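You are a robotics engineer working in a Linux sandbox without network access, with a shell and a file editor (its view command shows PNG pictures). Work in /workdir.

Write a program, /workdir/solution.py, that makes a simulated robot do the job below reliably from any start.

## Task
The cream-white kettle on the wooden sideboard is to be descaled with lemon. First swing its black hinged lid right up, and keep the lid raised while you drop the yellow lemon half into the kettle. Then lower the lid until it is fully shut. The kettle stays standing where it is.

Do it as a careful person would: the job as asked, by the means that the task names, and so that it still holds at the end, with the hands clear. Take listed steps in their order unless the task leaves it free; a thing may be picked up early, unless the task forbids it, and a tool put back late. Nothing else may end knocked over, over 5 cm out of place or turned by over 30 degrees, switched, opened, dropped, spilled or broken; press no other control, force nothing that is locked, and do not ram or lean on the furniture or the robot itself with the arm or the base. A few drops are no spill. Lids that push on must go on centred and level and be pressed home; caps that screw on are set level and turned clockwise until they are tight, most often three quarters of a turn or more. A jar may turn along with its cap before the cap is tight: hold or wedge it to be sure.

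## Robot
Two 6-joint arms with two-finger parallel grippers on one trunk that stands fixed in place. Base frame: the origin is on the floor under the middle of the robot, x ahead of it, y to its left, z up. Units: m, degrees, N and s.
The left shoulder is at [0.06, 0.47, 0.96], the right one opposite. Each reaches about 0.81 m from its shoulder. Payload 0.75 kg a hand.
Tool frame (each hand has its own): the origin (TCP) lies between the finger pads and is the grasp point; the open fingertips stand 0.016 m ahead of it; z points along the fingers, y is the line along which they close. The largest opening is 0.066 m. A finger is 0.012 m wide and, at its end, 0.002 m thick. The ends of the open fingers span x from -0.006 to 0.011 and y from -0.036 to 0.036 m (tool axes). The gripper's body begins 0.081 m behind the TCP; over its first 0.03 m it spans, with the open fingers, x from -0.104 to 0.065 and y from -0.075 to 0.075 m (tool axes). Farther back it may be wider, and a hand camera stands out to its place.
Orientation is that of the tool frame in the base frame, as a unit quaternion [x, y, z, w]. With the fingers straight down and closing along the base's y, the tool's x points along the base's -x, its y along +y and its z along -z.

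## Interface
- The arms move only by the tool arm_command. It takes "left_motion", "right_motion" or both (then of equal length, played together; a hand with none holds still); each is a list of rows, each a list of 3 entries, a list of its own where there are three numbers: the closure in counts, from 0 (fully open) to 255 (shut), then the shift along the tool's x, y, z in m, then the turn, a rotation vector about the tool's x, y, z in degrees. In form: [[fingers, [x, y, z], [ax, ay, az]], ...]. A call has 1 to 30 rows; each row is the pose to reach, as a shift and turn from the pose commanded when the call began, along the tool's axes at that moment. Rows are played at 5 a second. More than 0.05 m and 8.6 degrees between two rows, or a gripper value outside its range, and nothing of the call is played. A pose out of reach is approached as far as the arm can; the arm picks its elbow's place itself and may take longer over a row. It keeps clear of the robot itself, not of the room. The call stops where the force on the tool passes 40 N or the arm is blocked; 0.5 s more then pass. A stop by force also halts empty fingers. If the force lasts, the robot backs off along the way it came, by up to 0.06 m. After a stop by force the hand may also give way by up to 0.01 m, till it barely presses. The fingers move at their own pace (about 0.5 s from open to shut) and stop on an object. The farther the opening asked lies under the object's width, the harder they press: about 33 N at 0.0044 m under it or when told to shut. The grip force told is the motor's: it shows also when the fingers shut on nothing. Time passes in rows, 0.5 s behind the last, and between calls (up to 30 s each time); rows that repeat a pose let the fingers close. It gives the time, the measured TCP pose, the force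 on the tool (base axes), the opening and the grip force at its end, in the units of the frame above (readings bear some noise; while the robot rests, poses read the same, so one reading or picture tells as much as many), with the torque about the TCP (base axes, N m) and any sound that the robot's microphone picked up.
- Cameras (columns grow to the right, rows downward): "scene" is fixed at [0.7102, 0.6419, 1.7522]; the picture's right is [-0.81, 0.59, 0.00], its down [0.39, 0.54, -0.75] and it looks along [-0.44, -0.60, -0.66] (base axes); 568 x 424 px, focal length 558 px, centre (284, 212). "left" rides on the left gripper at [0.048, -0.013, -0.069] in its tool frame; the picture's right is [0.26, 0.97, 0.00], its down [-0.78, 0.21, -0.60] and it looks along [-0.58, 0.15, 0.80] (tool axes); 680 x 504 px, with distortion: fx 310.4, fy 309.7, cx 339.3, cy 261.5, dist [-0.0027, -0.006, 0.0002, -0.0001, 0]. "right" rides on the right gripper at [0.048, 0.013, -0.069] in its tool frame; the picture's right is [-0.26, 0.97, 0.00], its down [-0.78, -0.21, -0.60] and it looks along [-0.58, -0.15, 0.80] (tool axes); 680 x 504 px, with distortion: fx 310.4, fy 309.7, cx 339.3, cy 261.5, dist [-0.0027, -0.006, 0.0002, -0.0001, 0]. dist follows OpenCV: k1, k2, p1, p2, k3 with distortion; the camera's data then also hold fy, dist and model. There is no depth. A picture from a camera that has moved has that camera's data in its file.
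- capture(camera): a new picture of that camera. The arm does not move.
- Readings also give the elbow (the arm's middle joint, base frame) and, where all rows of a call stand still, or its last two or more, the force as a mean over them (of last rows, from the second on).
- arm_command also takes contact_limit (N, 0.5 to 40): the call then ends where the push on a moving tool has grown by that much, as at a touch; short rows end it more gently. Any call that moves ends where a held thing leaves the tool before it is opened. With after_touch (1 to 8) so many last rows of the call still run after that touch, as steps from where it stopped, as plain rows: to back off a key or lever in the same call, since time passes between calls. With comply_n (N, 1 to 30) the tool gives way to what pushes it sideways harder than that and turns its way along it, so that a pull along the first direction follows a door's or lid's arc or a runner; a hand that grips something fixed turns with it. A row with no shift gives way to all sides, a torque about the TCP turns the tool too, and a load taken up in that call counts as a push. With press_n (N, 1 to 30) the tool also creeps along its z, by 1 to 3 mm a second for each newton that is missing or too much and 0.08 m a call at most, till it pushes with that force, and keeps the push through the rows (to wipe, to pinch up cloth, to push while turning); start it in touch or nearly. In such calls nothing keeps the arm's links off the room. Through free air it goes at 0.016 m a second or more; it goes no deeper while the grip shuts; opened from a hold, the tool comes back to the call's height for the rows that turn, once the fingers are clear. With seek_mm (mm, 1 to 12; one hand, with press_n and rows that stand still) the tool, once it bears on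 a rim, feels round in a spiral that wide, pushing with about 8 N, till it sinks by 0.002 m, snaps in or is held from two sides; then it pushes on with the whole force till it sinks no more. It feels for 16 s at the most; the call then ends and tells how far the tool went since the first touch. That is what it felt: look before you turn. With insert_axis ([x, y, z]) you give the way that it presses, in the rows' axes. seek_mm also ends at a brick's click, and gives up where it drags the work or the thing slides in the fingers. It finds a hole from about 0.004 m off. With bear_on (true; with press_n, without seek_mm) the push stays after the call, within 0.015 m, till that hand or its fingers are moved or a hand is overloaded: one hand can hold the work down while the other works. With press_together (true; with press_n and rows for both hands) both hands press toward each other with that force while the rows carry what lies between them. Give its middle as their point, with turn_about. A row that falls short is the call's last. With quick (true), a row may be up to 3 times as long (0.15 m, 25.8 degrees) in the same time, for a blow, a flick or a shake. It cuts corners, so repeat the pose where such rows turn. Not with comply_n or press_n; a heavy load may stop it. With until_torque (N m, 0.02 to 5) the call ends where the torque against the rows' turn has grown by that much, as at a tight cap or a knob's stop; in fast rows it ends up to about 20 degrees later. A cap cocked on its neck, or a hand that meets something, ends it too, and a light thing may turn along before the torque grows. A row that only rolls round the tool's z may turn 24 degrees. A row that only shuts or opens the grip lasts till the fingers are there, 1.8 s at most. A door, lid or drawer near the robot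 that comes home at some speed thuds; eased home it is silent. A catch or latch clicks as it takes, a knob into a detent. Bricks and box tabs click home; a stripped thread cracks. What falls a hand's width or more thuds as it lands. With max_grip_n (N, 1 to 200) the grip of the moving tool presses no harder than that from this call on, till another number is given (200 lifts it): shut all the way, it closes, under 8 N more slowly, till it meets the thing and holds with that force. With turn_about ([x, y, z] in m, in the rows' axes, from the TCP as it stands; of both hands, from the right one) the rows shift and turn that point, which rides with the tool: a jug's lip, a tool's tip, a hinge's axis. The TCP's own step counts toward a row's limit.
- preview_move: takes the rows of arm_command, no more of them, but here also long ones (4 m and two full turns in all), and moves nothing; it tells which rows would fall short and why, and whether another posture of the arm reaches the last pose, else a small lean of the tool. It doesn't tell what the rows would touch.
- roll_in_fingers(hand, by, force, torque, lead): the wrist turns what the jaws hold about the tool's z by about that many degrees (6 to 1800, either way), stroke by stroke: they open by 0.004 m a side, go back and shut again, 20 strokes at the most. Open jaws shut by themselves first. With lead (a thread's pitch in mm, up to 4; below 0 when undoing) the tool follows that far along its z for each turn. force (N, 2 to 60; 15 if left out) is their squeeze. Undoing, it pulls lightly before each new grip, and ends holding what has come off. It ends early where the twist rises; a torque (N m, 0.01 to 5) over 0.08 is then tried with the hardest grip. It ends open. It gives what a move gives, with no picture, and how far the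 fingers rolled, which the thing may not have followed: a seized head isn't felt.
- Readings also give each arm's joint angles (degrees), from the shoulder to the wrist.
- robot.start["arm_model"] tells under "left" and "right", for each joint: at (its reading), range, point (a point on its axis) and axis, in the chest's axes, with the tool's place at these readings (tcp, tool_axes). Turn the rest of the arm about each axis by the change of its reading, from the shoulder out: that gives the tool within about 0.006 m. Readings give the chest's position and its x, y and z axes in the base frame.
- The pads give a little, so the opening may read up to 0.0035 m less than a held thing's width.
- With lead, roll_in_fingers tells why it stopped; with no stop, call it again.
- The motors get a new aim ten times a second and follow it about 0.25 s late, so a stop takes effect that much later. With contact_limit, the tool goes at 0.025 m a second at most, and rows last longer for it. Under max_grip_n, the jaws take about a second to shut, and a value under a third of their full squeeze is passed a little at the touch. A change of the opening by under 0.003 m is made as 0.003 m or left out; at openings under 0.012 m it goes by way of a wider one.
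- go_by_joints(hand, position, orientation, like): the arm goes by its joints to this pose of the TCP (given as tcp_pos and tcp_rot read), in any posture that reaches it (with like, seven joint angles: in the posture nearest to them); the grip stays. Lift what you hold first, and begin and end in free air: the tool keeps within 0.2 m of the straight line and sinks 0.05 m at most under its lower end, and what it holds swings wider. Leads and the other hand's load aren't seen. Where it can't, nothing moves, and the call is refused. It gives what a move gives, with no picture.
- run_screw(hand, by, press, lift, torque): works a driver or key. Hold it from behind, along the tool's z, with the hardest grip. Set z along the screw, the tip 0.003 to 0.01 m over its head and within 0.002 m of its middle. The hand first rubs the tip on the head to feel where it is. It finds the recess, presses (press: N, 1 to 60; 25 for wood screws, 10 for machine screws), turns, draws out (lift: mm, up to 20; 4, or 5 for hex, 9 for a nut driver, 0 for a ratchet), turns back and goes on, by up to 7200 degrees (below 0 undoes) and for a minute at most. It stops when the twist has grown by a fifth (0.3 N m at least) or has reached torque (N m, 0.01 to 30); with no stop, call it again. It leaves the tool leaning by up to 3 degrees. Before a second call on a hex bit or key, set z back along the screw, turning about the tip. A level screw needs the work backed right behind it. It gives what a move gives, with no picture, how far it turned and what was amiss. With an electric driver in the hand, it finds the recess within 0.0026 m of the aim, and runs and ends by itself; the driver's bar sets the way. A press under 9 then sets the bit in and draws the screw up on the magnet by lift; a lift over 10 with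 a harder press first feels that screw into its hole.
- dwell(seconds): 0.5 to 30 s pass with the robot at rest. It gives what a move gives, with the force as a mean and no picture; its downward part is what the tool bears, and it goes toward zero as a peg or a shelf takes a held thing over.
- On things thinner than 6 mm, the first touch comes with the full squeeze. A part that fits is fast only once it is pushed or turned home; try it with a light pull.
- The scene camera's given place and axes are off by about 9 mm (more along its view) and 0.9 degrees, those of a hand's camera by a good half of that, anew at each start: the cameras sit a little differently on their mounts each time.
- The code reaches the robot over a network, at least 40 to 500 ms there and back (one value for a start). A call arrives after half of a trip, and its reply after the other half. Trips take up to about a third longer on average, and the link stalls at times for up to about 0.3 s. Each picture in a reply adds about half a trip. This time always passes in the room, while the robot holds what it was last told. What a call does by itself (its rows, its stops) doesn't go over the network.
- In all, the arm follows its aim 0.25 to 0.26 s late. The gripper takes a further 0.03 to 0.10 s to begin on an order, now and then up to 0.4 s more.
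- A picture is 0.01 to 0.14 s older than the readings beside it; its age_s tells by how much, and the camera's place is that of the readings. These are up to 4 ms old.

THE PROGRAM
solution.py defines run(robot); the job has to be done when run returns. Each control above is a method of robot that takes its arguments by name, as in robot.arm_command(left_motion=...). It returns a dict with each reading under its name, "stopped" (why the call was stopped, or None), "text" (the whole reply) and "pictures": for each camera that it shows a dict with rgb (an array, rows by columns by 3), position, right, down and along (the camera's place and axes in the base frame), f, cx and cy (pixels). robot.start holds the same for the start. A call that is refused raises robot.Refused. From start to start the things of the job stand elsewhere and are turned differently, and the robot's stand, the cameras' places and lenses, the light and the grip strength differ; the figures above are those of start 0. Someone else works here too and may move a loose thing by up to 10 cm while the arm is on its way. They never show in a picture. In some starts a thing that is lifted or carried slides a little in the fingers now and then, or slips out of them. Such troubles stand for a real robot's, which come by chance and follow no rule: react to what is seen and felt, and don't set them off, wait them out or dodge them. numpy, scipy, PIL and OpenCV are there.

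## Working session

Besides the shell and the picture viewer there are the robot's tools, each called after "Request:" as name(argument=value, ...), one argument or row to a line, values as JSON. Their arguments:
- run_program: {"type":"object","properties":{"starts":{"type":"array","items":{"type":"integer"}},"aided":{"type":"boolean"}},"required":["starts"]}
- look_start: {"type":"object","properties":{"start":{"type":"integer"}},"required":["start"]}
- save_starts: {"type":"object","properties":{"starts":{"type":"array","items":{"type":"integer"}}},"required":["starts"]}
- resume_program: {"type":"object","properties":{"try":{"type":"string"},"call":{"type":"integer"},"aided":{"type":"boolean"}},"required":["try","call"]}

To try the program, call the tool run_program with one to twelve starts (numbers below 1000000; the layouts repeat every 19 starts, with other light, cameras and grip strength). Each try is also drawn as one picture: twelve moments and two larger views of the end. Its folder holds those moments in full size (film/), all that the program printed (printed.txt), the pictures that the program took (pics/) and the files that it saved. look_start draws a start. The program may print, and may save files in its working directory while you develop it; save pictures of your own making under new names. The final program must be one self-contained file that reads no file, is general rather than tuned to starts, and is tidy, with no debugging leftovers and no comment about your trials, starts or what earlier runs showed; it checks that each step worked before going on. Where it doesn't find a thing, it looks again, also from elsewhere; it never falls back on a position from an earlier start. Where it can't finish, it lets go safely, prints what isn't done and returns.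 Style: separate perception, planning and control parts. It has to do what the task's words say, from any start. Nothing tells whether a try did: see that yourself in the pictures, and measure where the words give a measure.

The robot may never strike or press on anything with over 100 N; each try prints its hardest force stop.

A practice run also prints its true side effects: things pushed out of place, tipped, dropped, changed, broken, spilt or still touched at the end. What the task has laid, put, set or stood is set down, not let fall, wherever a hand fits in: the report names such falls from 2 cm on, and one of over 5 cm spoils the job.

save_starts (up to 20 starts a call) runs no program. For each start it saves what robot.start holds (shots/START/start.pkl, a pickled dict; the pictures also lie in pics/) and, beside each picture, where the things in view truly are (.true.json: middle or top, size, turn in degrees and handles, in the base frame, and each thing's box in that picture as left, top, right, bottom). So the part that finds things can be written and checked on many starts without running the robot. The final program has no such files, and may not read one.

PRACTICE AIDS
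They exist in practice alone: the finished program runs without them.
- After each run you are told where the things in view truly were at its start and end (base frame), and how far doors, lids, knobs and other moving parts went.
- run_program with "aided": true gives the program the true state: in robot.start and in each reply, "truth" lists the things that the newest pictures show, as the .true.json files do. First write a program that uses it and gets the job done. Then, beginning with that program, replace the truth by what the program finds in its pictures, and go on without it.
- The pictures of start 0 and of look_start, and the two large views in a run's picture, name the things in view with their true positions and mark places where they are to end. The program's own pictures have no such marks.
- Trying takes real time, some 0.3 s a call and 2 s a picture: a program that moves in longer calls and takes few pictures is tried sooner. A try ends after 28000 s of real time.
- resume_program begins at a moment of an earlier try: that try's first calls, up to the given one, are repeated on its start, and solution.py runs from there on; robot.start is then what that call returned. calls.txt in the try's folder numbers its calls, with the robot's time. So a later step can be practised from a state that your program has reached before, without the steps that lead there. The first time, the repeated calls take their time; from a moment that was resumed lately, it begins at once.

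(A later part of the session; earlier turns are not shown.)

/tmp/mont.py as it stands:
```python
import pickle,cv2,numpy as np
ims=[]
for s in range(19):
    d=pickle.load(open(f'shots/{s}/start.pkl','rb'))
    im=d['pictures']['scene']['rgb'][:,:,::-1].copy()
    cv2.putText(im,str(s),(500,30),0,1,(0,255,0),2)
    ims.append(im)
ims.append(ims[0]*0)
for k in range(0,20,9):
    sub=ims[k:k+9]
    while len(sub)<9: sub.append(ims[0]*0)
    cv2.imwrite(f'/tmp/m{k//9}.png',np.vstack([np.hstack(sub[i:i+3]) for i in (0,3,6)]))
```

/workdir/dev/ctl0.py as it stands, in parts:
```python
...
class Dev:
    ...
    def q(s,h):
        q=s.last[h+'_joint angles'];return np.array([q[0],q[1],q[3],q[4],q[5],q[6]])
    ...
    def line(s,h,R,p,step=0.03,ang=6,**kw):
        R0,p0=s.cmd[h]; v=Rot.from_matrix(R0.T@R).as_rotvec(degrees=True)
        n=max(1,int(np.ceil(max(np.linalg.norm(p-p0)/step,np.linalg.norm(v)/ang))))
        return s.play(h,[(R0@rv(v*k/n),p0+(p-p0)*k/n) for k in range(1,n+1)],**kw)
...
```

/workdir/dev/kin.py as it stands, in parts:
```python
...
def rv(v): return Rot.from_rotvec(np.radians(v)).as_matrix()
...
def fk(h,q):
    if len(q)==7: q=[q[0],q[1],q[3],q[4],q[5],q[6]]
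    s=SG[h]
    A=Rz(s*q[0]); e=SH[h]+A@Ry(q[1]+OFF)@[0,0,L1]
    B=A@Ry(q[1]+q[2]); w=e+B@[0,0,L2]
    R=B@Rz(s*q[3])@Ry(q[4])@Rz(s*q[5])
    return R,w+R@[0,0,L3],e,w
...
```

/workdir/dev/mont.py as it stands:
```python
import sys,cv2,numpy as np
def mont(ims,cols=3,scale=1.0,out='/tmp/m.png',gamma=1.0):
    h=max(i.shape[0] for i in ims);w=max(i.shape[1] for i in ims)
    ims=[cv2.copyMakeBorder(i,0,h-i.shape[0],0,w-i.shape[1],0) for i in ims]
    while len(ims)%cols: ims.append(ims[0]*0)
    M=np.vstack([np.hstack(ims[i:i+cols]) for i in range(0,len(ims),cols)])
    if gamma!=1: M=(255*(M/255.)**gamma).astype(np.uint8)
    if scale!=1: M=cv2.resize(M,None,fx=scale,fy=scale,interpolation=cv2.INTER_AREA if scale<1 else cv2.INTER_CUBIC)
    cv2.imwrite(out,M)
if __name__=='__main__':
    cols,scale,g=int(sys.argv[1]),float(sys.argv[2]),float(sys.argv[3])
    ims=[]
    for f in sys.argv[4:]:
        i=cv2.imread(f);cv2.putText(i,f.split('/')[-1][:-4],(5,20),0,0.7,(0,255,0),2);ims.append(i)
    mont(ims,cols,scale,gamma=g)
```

View /tmp/m1.png

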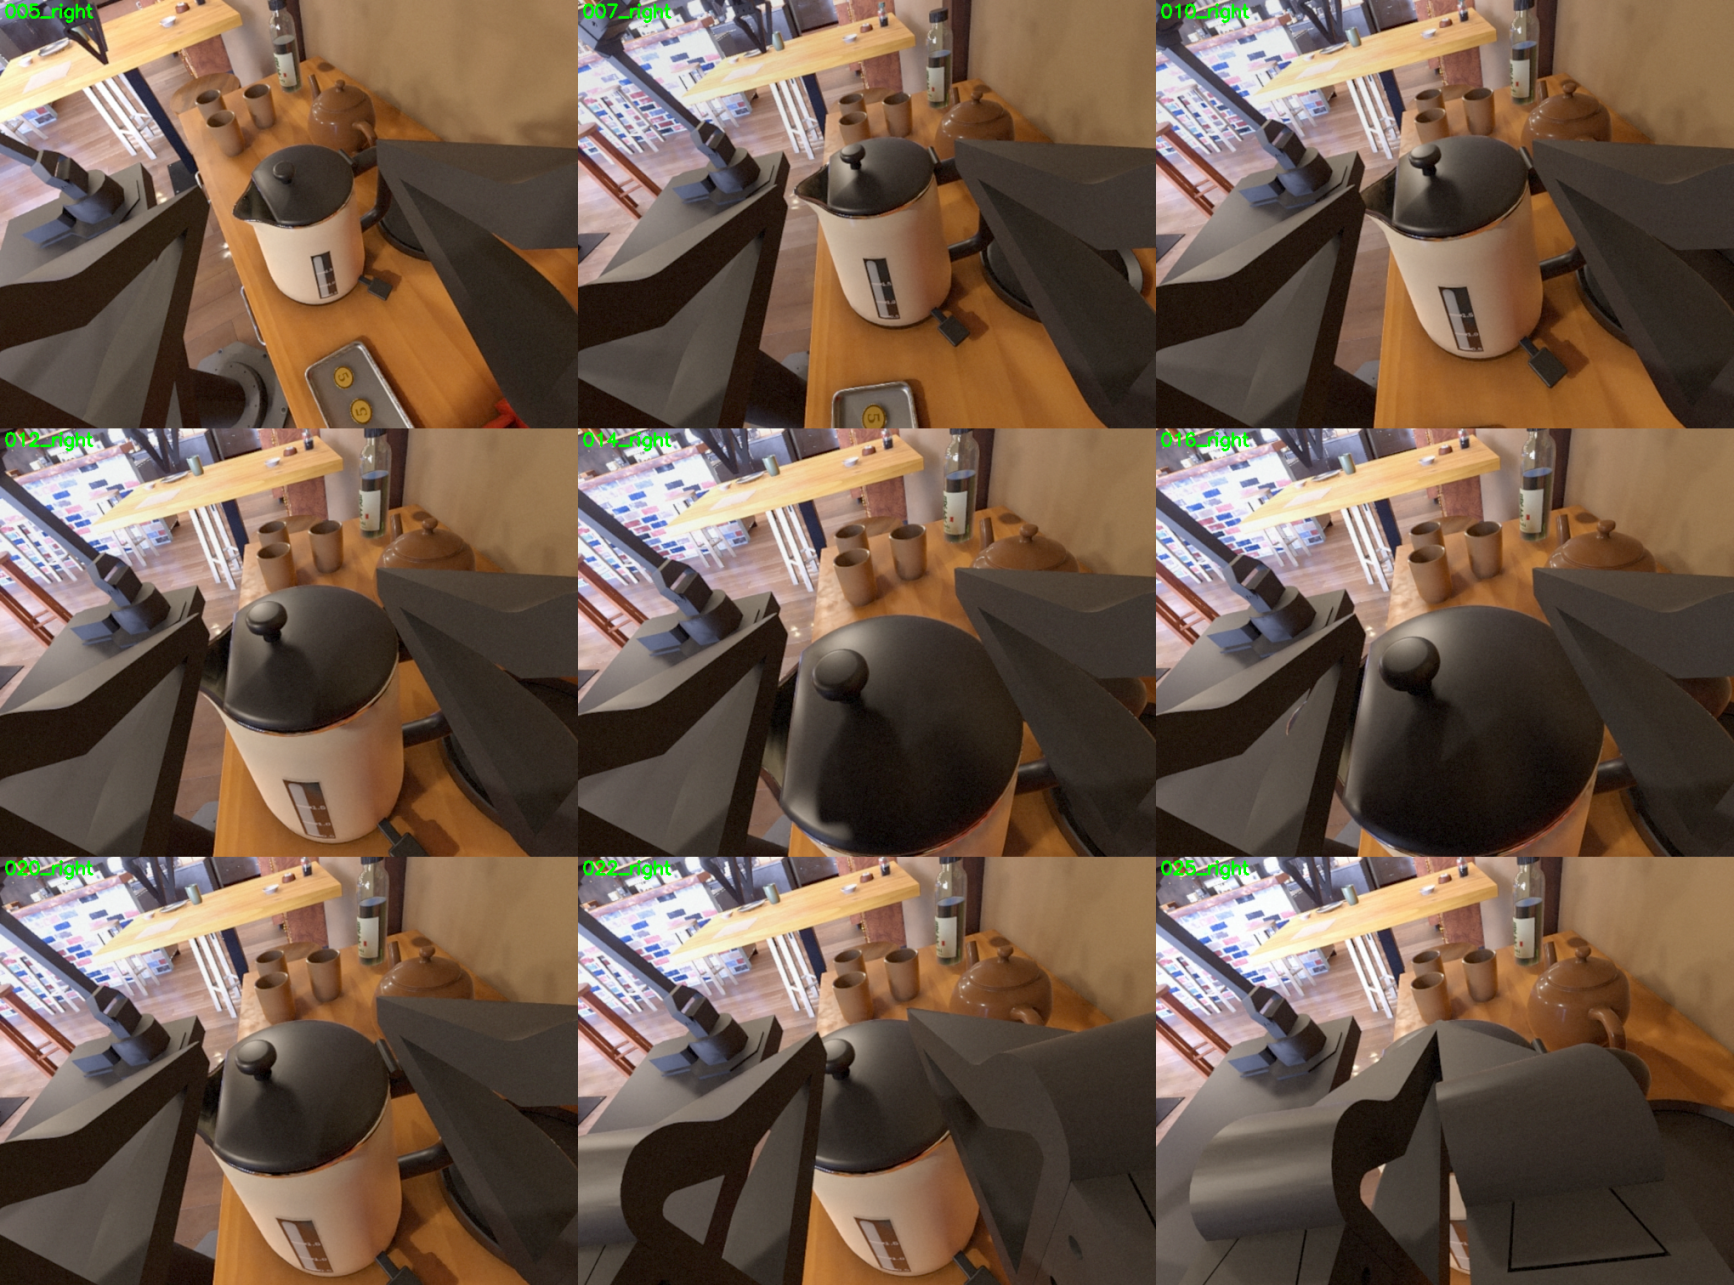

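View /tmp/m.png

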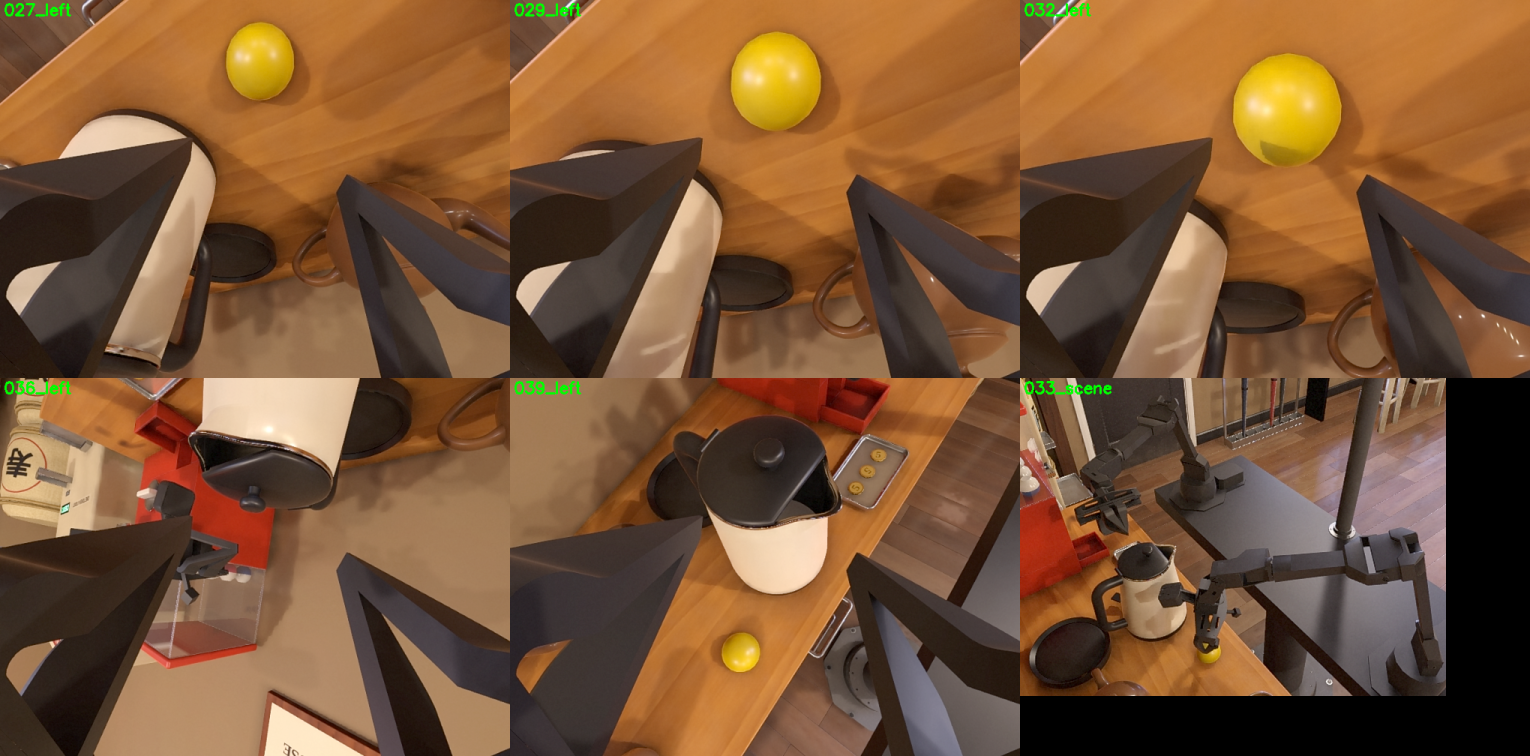

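```bash
cd /workdir/runs/002_start0/pics; python3 - <<'E'
import cv2,sys,numpy as np
sys.path.insert(0,'/workdir/dev')
from mont import mont
def c(f,x,y,w=240,h=200,k=4):
    i=cv2.imread(f)[y:y+h,x:x+w];i=cv2.resize(i,None,fx=k,fy=k,interpolation=cv2.INTER_CUBIC);return i
mont([c('010_right.png',230,130),c('039_left.png',210,35),c('036_left.png',230,30),c('005_right.png',255,160)],2,0.8,gamma=0.5)
E
```

```text
(no output)
```

View /tmp/m.png

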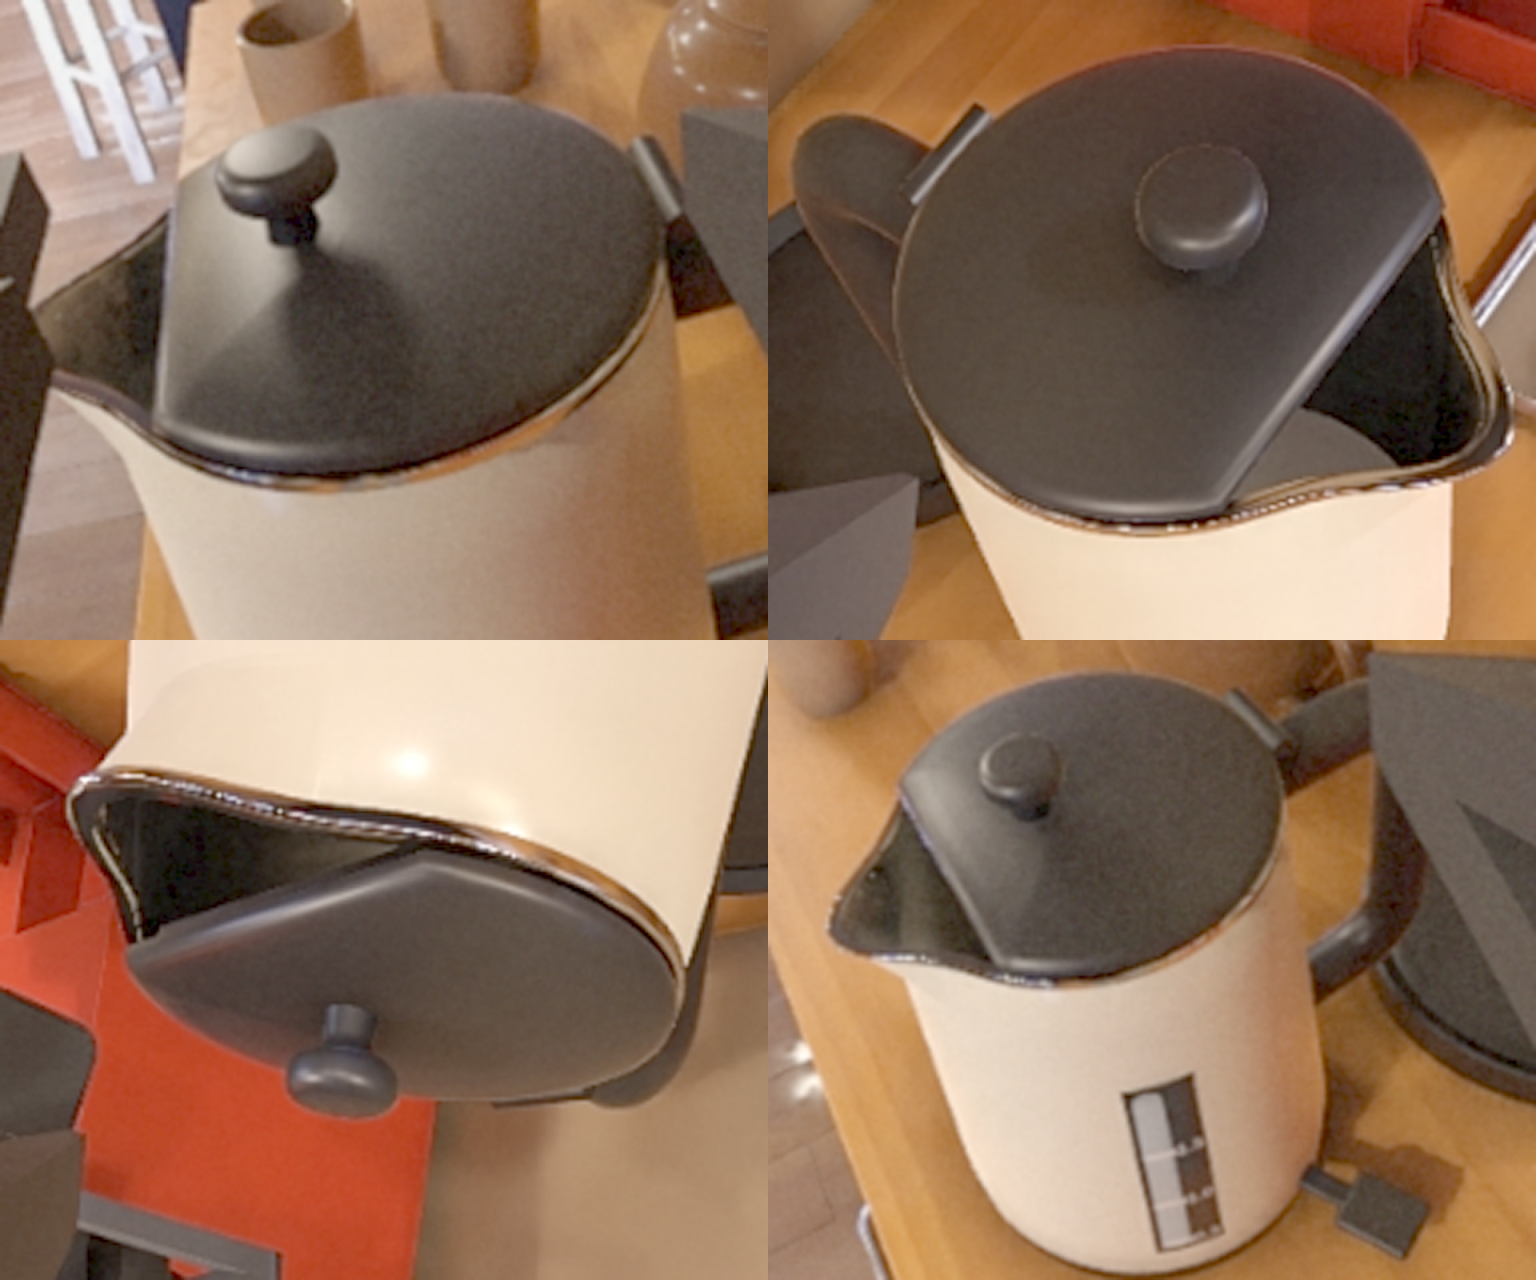

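```bash
cd /workdir/dev; python3 - <<'E'
import cv2,pickle,numpy as np
from mont import mont
ims=[]
for h in ('right','left'):
    A=[];E=0
    for s in range(19):
        d=pickle.load(open(f'../shots/{s}/start.pkl','rb'));i=d['pictures'][h]['rgb'][:,:,::-1];A.append(i.astype(float))
        if h=='right' and s<4: print({k:v for k,v in d['pictures'][h].items() if k in('f','cx','cy','fy','dist')})
    ims.append(np.mean(A,0).astype(np.uint8))
    for s in (1,5): ims.append(A[s].astype(np.uint8))
mont(ims,3,0.8,gamma=0.7)
E
```

```text
{'f': 310.4, 'cx': 339.3, 'cy': 261.5, 'fy': 309.7, 'dist': array([-0.0027, -0.006 ,  0.0002, -0.0001,  0.    ])}
{'f': 310.4, 'cx': 339.3, 'cy': 261.5, 'fy': 309.7, 'dist': array([-0.0027, -0.006 ,  0.0002, -0.0001,  0.    ])}
{'f': 310.4, 'cx': 339.3, 'cy': 261.5, 'fy': 309.7, 'dist': array([-0.0027, -0.006 ,  0.0002, -0.0001,  0.    ])}
{'f': 310.4, 'cx': 339.3, 'cy': 261.5, 'fy': 309.7, 'dist': array([-0.0027, -0.006 ,  0.0002, -0.0001,  0.    ])}
```

View /tmp/m.png

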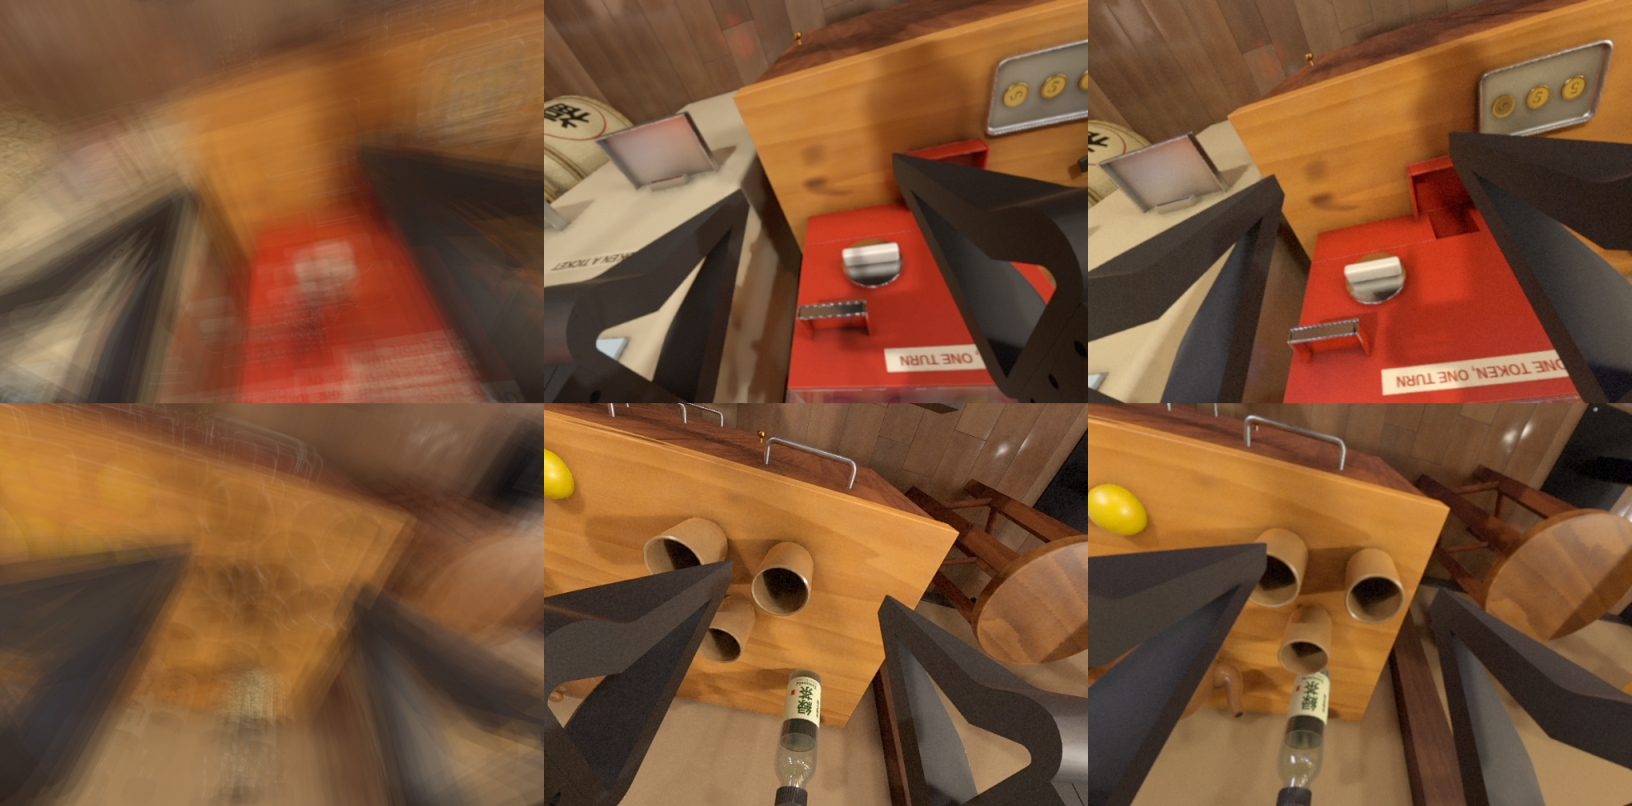

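```bash
cd /workdir/dev; cat > zoom.py <<'E'
import cv2,numpy as np
def zoom(im,x,y,w,h,k,gamma=0.5,grid=20):
    if isinstance(im,str): im=cv2.imread(im)
    c=cv2.resize(im[y:y+h,x:x+w],None,fx=k,fy=k,interpolation=cv2.INTER_CUBIC)
    c=(255*(c/255.)**gamma).astype(np.uint8)
    if grid:
        for u in range((x//grid+1)*grid,x+w,grid):
            X=int((u-x+0.5)*k);cv2.line(c,(X,0),(X,8),(255,255,0),1);cv2.putText(c,str(u),(X-12,20),0,0.4,(255,255,0),1)
            for v in range((y//grid+1)*grid,y+h,grid): cv2.circle(c,(X,int((v-y+0.5)*k)),1,(0,255,0),-1)
        for v in range((y//grid+1)*grid,y+h,grid):
            Y=int((v-y+0.5)*k);cv2.putText(c,str(v),(0,Y+4),0,0.4,(255,255,0),1)
    return c
E
python3 - <<'E'
from zoom import *
from mont import mont
cv2.imwrite('/tmp/m.png',zoom('../runs/002_start0/pics/032_left.png',0,150,680,354,2.4,0.45,40))
import pickle
L=pickle.load(open('../runs/002_start0/log.pkl','rb'))
print([ (i,l[0]) for i,l in enumerate(L) if l[1].get('pictures')]); print(L[3][1].keys(), L[3][1]['text'][:600])
E
```

```text
[(3, 'R'), (5, 'R'), (7, 'R'), (9, 'R'), (11, 'R'), (13, 'R'), (14, 'S'), (17, 'Rg'), (19, 'Rg'), (21, 'Rg'), (23, 'L'), (25, 'L'), (27, 'L'), (28, 'S'), (31, 'L'), (33, 'L'), (34, 'S')]
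dict_keys(['stopped', 'text', 'taken', 'truth', 'pictures']) taken
```

View /tmp/m.png

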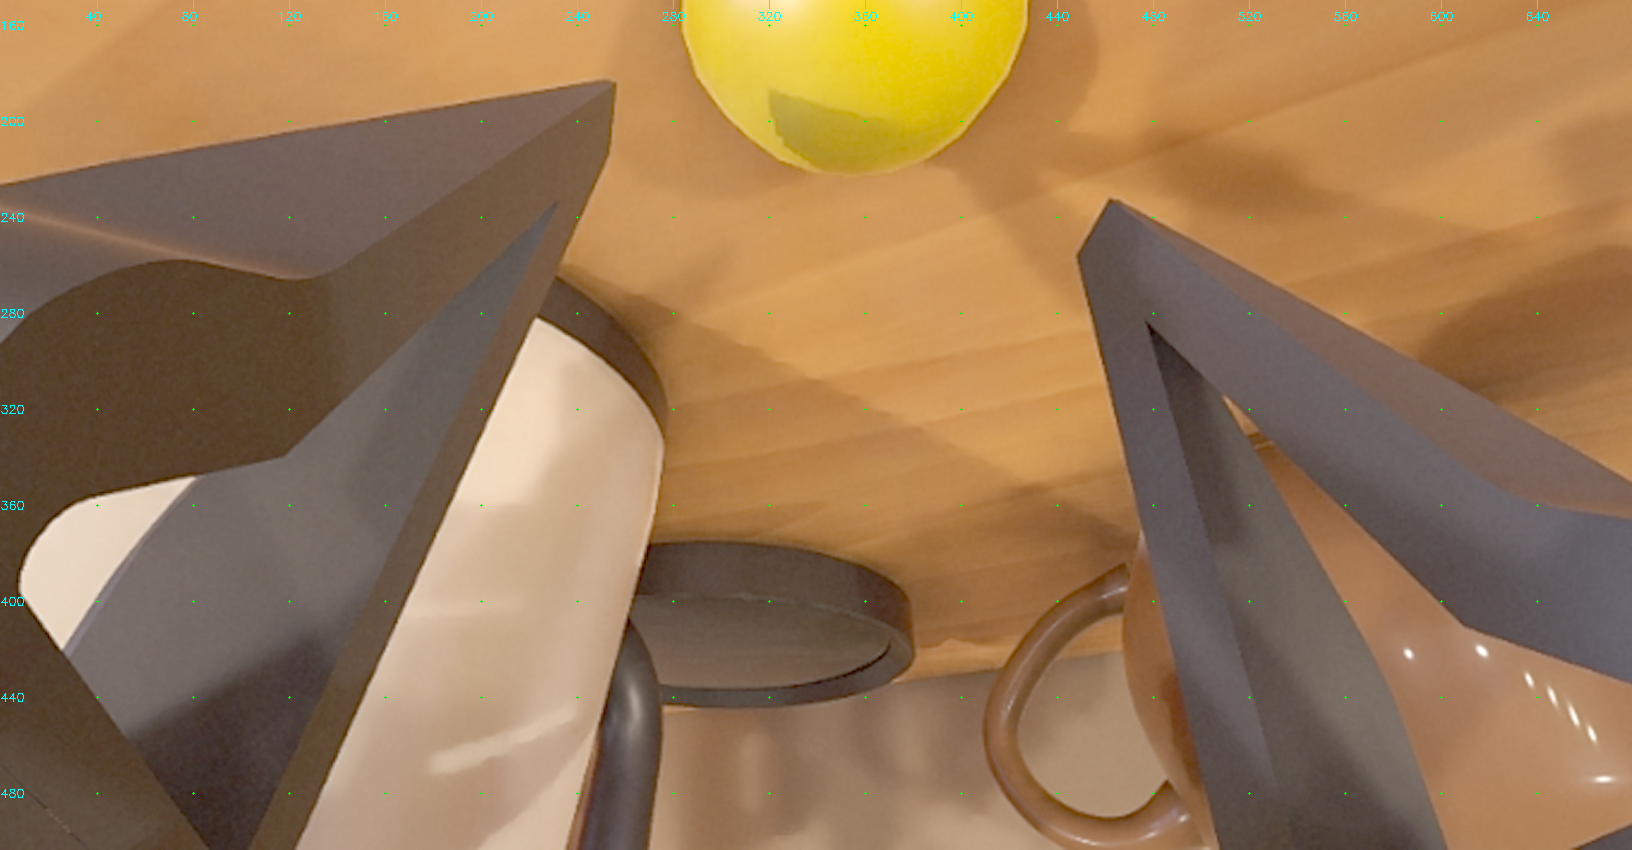

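```bash
cd /workdir/dev; cat > vis0.py <<'E'
import numpy as np, cv2
from scipy.optimize import least_squares
from kin import *
def unit(v): return v/np.linalg.norm(v,axis=-1,keepdims=True)
class Cam:
    def __init__(s,pic):
        s.rgb=pic['rgb'];s.pos=np.array(pic['position'],float)
        u,_,vt=np.linalg.svd(np.array([pic['right'],pic['down'],pic['along']],float).T);s.R=u@vt
        s.f=np.array([pic['f'],pic.get('fy',pic['f'])]);s.c=np.array([pic['cx'],pic['cy']]);s.dist=np.array(pic.get('dist',np.zeros(5)))
        s.g=cv2.GaussianBlur(np.sqrt(s.rgb.astype(np.float32)/255),(0,0),0.8)
    def pix(s,P):
        xy=P[...,:2]/np.maximum(P[...,2:],1e-3);r2=np.minimum((xy**2).sum(-1,keepdims=True),3)
        return xy*(1+s.dist[0]*r2+s.dist[1]*r2*r2)*s.f+s.c
    def samp(s,uv,img=None):
        img=s.g if img is None else img
        return cv2.remap(img,uv[...,0].astype(np.float32),uv[...,1].astype(np.float32),cv2.INTER_LINEAR,borderMode=cv2.BORDER_REPLICATE)
    def inside(s,uv,m=3):
        h,w=s.rgb.shape[:2];return (uv[...,0]>m)&(uv[...,0]<w-1-m)&(uv[...,1]>m)&(uv[...,1]<h-1-m)
def search(cam,uv,n,wts,rng):
    """wts: N x 3 signed channel weights (positive: brighter outside)"""
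    t=np.arange(-rng-1,rng+1.01,0.5)
    tan=np.stack([-n[:,1],n[:,0]],1)
    v=sum(cam.samp(uv[:,None]+n[:,None]*t[None,:,None]+tan[:,None]*k) for k in(-1,0,1))/3
    d=(v[:,4:]-v[:,:-4]);t=t[2:-2]
    sc=(d*wts[:,None]).sum(-1)
    un=np.abs(wts).sum(1)==0
    sc[un]=np.linalg.norm(d[un],axis=-1)/1.7
    sc2=sc*np.exp(-0.5*(t/(rng*0.9))**2)
    i=np.clip(sc2.argmax(1),1,len(t)-2);k=np.arange(len(i))
    a,b,c=sc[k,i-1],sc[k,i],sc[k,i+1]
    off=np.clip(0.5*(a-c)/np.minimum(a-2*b+c,-1e-6),-1,1)*0.5
    return t[i]+off,b
E
cat > ffit.py <<'E'
from vis0 import *
import pickle
np.set_printoptions(precision=4,suppress=True,linewidth=200)
F0=dict(xT=0.008,zT=0.016,xB=-0.004,zB=0.016,yi=0.0,th=0.002,bx=-0.15,by=0.0,tx=0.25,ty=0.4)
def fing(F,w):
    out=[];ins=[]
    for s in(-1,1):
        T=np.array([F['xT'],w/2+F['yi'],F['zT']]);B=np.array([F['xB'],w/2+F['yi'],F['zB']]);O=T+[0,F['th'],0]
        a=np.linspace(0.15,0.85,6)[:,None];l=np.linspace(0.003,0.05,24)[:,None]
        m=np.array([1,s,1])
        out+=[(T+(B-T)*a)*m,(B+l*[F['bx'],F['by'],-1])*m,(O+l*0.8*[F['tx'],F['ty'],-1])*m]
    return out
def curves(cam,Rc,pc,F,w):
    UV=[];N=[]
    for k,c in enumerate(fing(F,w)):
        uv=cam.pix((c-pc)@Rc);t=unit(np.gradient(uv,axis=0));n=np.stack([t[:,1],-t[:,0]],1)*(1 if k<3 else -1)*(-1 if k%3==2 else 1)
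        UV.append(uv);N.append(n)
    return np.vstack(UV),np.vstack(N)
def mount(d,h):
    cam=Cam(d['pictures'][h]);R=fk(h,d[h+'_joint angles'])[0];R=Rot.from_quat(d[h+'_tcp_rot']).as_matrix()
    return cam,R.T@cam.R,R.T@(cam.pos-d[h+'_tcp_pos'])
if __name__=='__main__':
    d=pickle.load(open('../shots/0/start.pkl','rb'));cam,Rc,pc=mount(d,'left');print(Rc,pc)
    # clicked: T,B, far points on the two lines
    pts={0:[(255.5,185),(253,213),(124,500),(0,226)],1:[(462,233),(448.5,256),(507,500),(680,351)]}
    keys=list(F0)
    def res(x):
        F=dict(zip(keys,x[6:]));R=Rc@rv(x[3:6]);p=pc+x[:3];r=[]
        C=fing(F,0.066)
        for s in(0,1):
            m=np.array([1,2*s-1,1]);T=np.array([F['xT'],0.033+F['yi'],F['zT']])*m;B=np.array([F['xB'],0.033+F['yi'],F['zB']])*m
            r+=list(cam.pix((T-p)@R)-pts[s][0])+list(cam.pix((B-p)@R)-pts[s][1])
            for c,q in((C[3*s+1],pts[s][2]),(C[3*s+2],pts[s][3])):
                u=cam.pix((c-p)@R);t=unit(u[-1]-u[0]);r.append(t[0]*(q[1]-u[0,1])-t[1]*(q[0]-u[0,0]))
        return np.r_[r,x[:3]/0.003,x[3:6]/0.3,(F['zT']-0.016)/0.001,(F['zB']-0.016)/0.001,F['yi']/0.001,(F['th']-0.002)/0.0002,F['by']/0.02]
    o=least_squares(res,np.r_[np.zeros(6),list(F0.values())],x_scale='jac');print(o.x[:6],dict(zip(keys,o.x[6:].round(4))),o.fun)
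E
python3 ffit.py
```

```text
[[ 0.2539 -0.7764 -0.5768]
 [ 0.9672  0.2044  0.1507]
 [ 0.0009 -0.5962  0.8028]] [ 0.048  -0.0124 -0.0697]
[-0.     -0.0052  0.0003  0.0909 -0.4042 -0.0503] {'xT': np.float64(0.0075), 'zT': np.float64(0.0159), 'xB': np.float64(-0.002), 'zB': np.float64(0.0161), 'yi': np.float64(-0.0002), 'th': np.float64(0.002), 'bx': np.float64(-0.2762), 'by': np.float64(0.0526), 'tx': np.float64(0.2437), 'ty': np.float64(0.303)} [-0.2115 -0.7052 -0.4902 -0.6534  0.4905  0.     -0.356   0.6333 -0.4039  0.5273  0.2938  0.     -0.     -1.7205  0.0915  0.303  -1.3475 -0.1677 -0.1065  0.076  -0.2218  0.      2.6293]
```

```bash
cd /workdir/dev; cat > ffit2.py <<'E'
from ffit import *
from mont import mont
import time
F=dict(xT=0.0075,zT=0.016,xB=-0.002,zB=0.016,yi=0.0,th=0.002,bx=-0.276,by=0.05,tx=0.244,ty=0.303)
def coarse(cam,Rc,pc,F,w):
    P=np.vstack(fing(F,w));uv,n=curves(cam,Rc,pc,F,w)
    g=cv2.GaussianBlur(cam.g[...,0],(0,0),2.0);gx=cv2.Sobel(g,cv2.CV_32F,1,0)/8;gy=cv2.Sobel(g,cv2.CV_32F,0,1)/8
    a=np.arange(-0.014,0.0141,0.001);O=np.stack(np.meshgrid(a,a,a),-1).reshape(-1,3)
    U=cam.pix((P[None]-pc-O[:,None])@Rc)
    s=cam.samp(U,gx)*n[:,0]+cam.samp(U,gy)*n[:,1]
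    s=(np.tanh(s/0.01)*cam.inside(U)).mean(1)
    return O[s.argmax()],s.max()
data=[]
for s in range(19):
    d=pickle.load(open(f'../shots/{s}/start.pkl','rb'))
    for h in('left','right'):
        cam,Rc,pc=mount(d,h);o,sc=coarse(cam,Rc,pc,F,0.066);data.append([cam,Rc,pc,np.r_[o,0,0,0],sc])
keys=list(F)
for rng in(8,5,3,3,2):
    M=[]
    for D in data:
        cam,Rc,pc,x,_=D;uv,n=curves(cam,Rc@rv(x[3:]),pc+x[:3],F,0.066)
        t,sc=search(cam,uv,n,np.tile([0.6,0.3,0.1],(len(uv),1)),rng);wt=np.clip((sc-0.02)/0.06,0,1)*cam.inside(uv)
        M.append((uv+n*t[:,None],n,wt))
    def one(i,x,F):
        cam,Rc,pc=data[i][:3];uv=cam.pix((np.vstack(fing(F,0.066))-pc-x[:3])@(Rc@rv(x[3:])))
        r=((uv-M[i][0])*M[i][1]).sum(1);r=np.sign(r)*np.sqrt(np.log1p((r/0.5)**2))
        return np.r_[r*M[i][2]*0.5,x[:3]/0.004,x[3:]/0.5]
    def res(v):
        Fv=dict(zip(keys,v[:10]));return np.concatenate([one(i,v[10+6*i:16+6*i],Fv) for i in range(len(data))]+[[(Fv['zT']-0.016)/0.0005,(Fv['zB']-0.016)/0.0005,Fv['yi']/0.0002,(Fv['th']-0.002)/0.0005]])
    from scipy.sparse import lil_matrix
    n1=len(one(0,data[0][3],F));S=lil_matrix((n1*38+4,10+228));S[:,:10]=1
    for i in range(38): S[n1*i:n1*i+n1,10+6*i:16+6*i]=1
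    o=least_squares(res,np.r_[list(F.values()),np.concatenate([D[3] for D in data])],x_scale='jac',jac_sparsity=S,max_nfev=30,tr_options=dict(atol=1e-10,btol=1e-10,maxiter=2000))
    F=dict(zip(keys,o.x[:10]))
    for i,D in enumerate(data): D[3]=o.x[10+6*i:16+6*i]
    print(rng,o.cost,{k:round(float(v),4) for k,v in F.items()})
X=np.array([D[3] for D in data])*[1000,1000,1000,1,1,1];np.set_printoptions(precision=1);print(X.T);print(X[::2].mean(0),X[1::2].mean(0),X.std(0));print(np.array([D[4] for D in data]).round(2).tolist())
ims=[]
for D in data[2:8]:
    cam,Rc,pc,x,_=D;uv,n=curves(cam,Rc@rv(x[3:]),pc+x[:3],F,0.066);im=cam.rgb[:,:,::-1].copy()
    for u,m in zip(uv,n): cv2.circle(im,tuple((u*8).astype(int)),10,(0,255,0),-1,cv2.LINE_AA,3);cv2.line(im,tuple(u.astype(int)),tuple((u+5*m).astype(int)),(255,255,0))
    ims.append(im[130:])
mont(ims,3,0.75,gamma=0.7)
E
time python3 ffit2.py
```

```text
8 201.89415917314682 {'xT': 0.0088, 'zT': 0.016, 'xB': -0.0009, 'zB': 0.016, 'yi': -0.0002, 'th': 0.0021, 'bx': -0.3458, 'by': 0.0916, 'tx': 0.2117, 'ty': 0.4003}
5 155.0720820481347 {'xT': 0.0088, 'zT': 0.016, 'xB': -0.0009, 'zB': 0.016, 'yi': -0.0002, 'th': 0.002, 'bx': -0.3505, 'by': 0.0943, 'tx': 0.2071, 'ty': 0.4138}
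3 137.8972744511231 {'xT': 0.0088, 'zT': 0.016, 'xB': -0.0009, 'zB': 0.016, 'yi': -0.0002, 'th': 0.002, 'bx': -0.3505, 'by': 0.0943, 'tx': 0.2072, 'ty': 0.4136}
3 137.4583961054121 {'xT': 0.0088, 'zT': 0.016, 'xB': -0.0009, 'zB': 0.016, 'yi': -0.0002, 'th': 0.002, 'bx': -0.3505, 'by': 0.0943, 'tx': 0.2072, 'ty': 0.4136}
2 129.09032245853456 {'xT': 0.0088, 'zT': 0.016, 'xB': -0.0009, 'zB': 0.016, 'yi': -0.0002, 'th': 0.0021, 'bx': -0.351, 'by': 0.0945, 'tx': 0.2068, 'ty': 0.4147}
[[  1.4  -1.3   9.1   8.9   0.1   4.    0.3  -7.2  -0.3   2.4  -0.3  -1.7  -3.5   2.6   5.5  -4.6  -4.2  -2.8   2.7  -7.    0.1   1.1   0.6   3.9  -1.3   0.7  -3.9  -4.7  -4.1  -6.3  -2.3  -6.1
   10.3  -3.7   1.1   3.9   3.1   3.8]
 [ -6.7  -1.1   0.4   2.1  -0.5   2.2   1.3   0.8  -0.3   0.4   2.6  -2.5  -1.6  -1.9   3.3   2.1   3.1   5.7  -0.4  -4.4  -2.1   0.2  -3.3   6.1   1.8  -0.8   6.6   1.2  -4.5   1.4   0.7   1.6
    1.1   9.4   1.   -1.7  -1.7  -0.4]
 [ -0.3  -2.2  -5.9  -6.9  -2.3  -5.9  -7.2   3.5   1.1  -3.3   2.2   1.5   2.1   2.2   2.3   5.5   6.9   8.5  -6.4   9.7   1.3   3.3  -1.3  -3.4  -4.3   1.4  -2.3   3.8  -1.5  -4.5   0.8   7.6
  -10.   -2.6   5.5   0.2   0.2   0.8]
 [ -0.    0.3   0.4   0.2  -0.1   0.4  -0.1  -0.1   0.1  -0.2   0.5  -0.   -0.1  -0.6   0.2   0.5  -0.2  -0.2   0.   -0.1  -0.4  -0.4  -0.1   0.3  -0.4   0.8  -0.2  -0.7  -0.3   0.2   0.6  -0.4
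    0.2   0.    0.   -0.4   0.4   0.2]
 [  0.2   0.2  -0.1  -0.2   0.2  -0.3  -0.4  -0.3  -0.1   0.2   0.    0.4   0.2   0.3   0.2  -0.1  -0.4   0.3  -0.2   0.2  -0.    0.   -0.    0.1   0.1   0.   -0.1  -0.   -0.1   0.2  -0.1  -0.5
   -0.1   0.1  -0.2  -0.2  -0.2   0.5]
 [  0.4   0.1   0.7  -0.2  -0.   -0.4  -0.5   0.4   0.3   0.3  -0.2  -0.3   0.6   0.1  -0.3   0.   -0.3  -0.5   0.1  -0.1   0.4  -0.5  -0.6  -0.1  -0.4   0.1  -0.1  -0.3   0.2   0.6   0.3   0.4
    0.1   0.4   0.5   0.4  -0.4  -0.6]]
[ 0.7  0.1 -1.   0.  -0.1  0. ] [-0.7  1.1  1.  -0.   0.1 -0. ] [4.3 3.1 4.6 0.3 0.2 0.4]
[0.97, 0.89, 0.85, 0.95, 0.98, 1.0, 0.89, 0.94, 0.6, 0.77, 0.79, 0.89, 0.92, 0.86, 0.9, 0.94, 0.83, 0.97, 0.9, 0.95, 0.92, 0.92, 0.96, 0.99, 0.89, 0.96, 0.8, 0.92, 0.93, 0.93, 0.77, 0.82, 0.93, 0.91, 0.91, 0.9, 0.85, 0.98]
real	0m21.257s
user	0m20.189s
sys	0m1.666s
```

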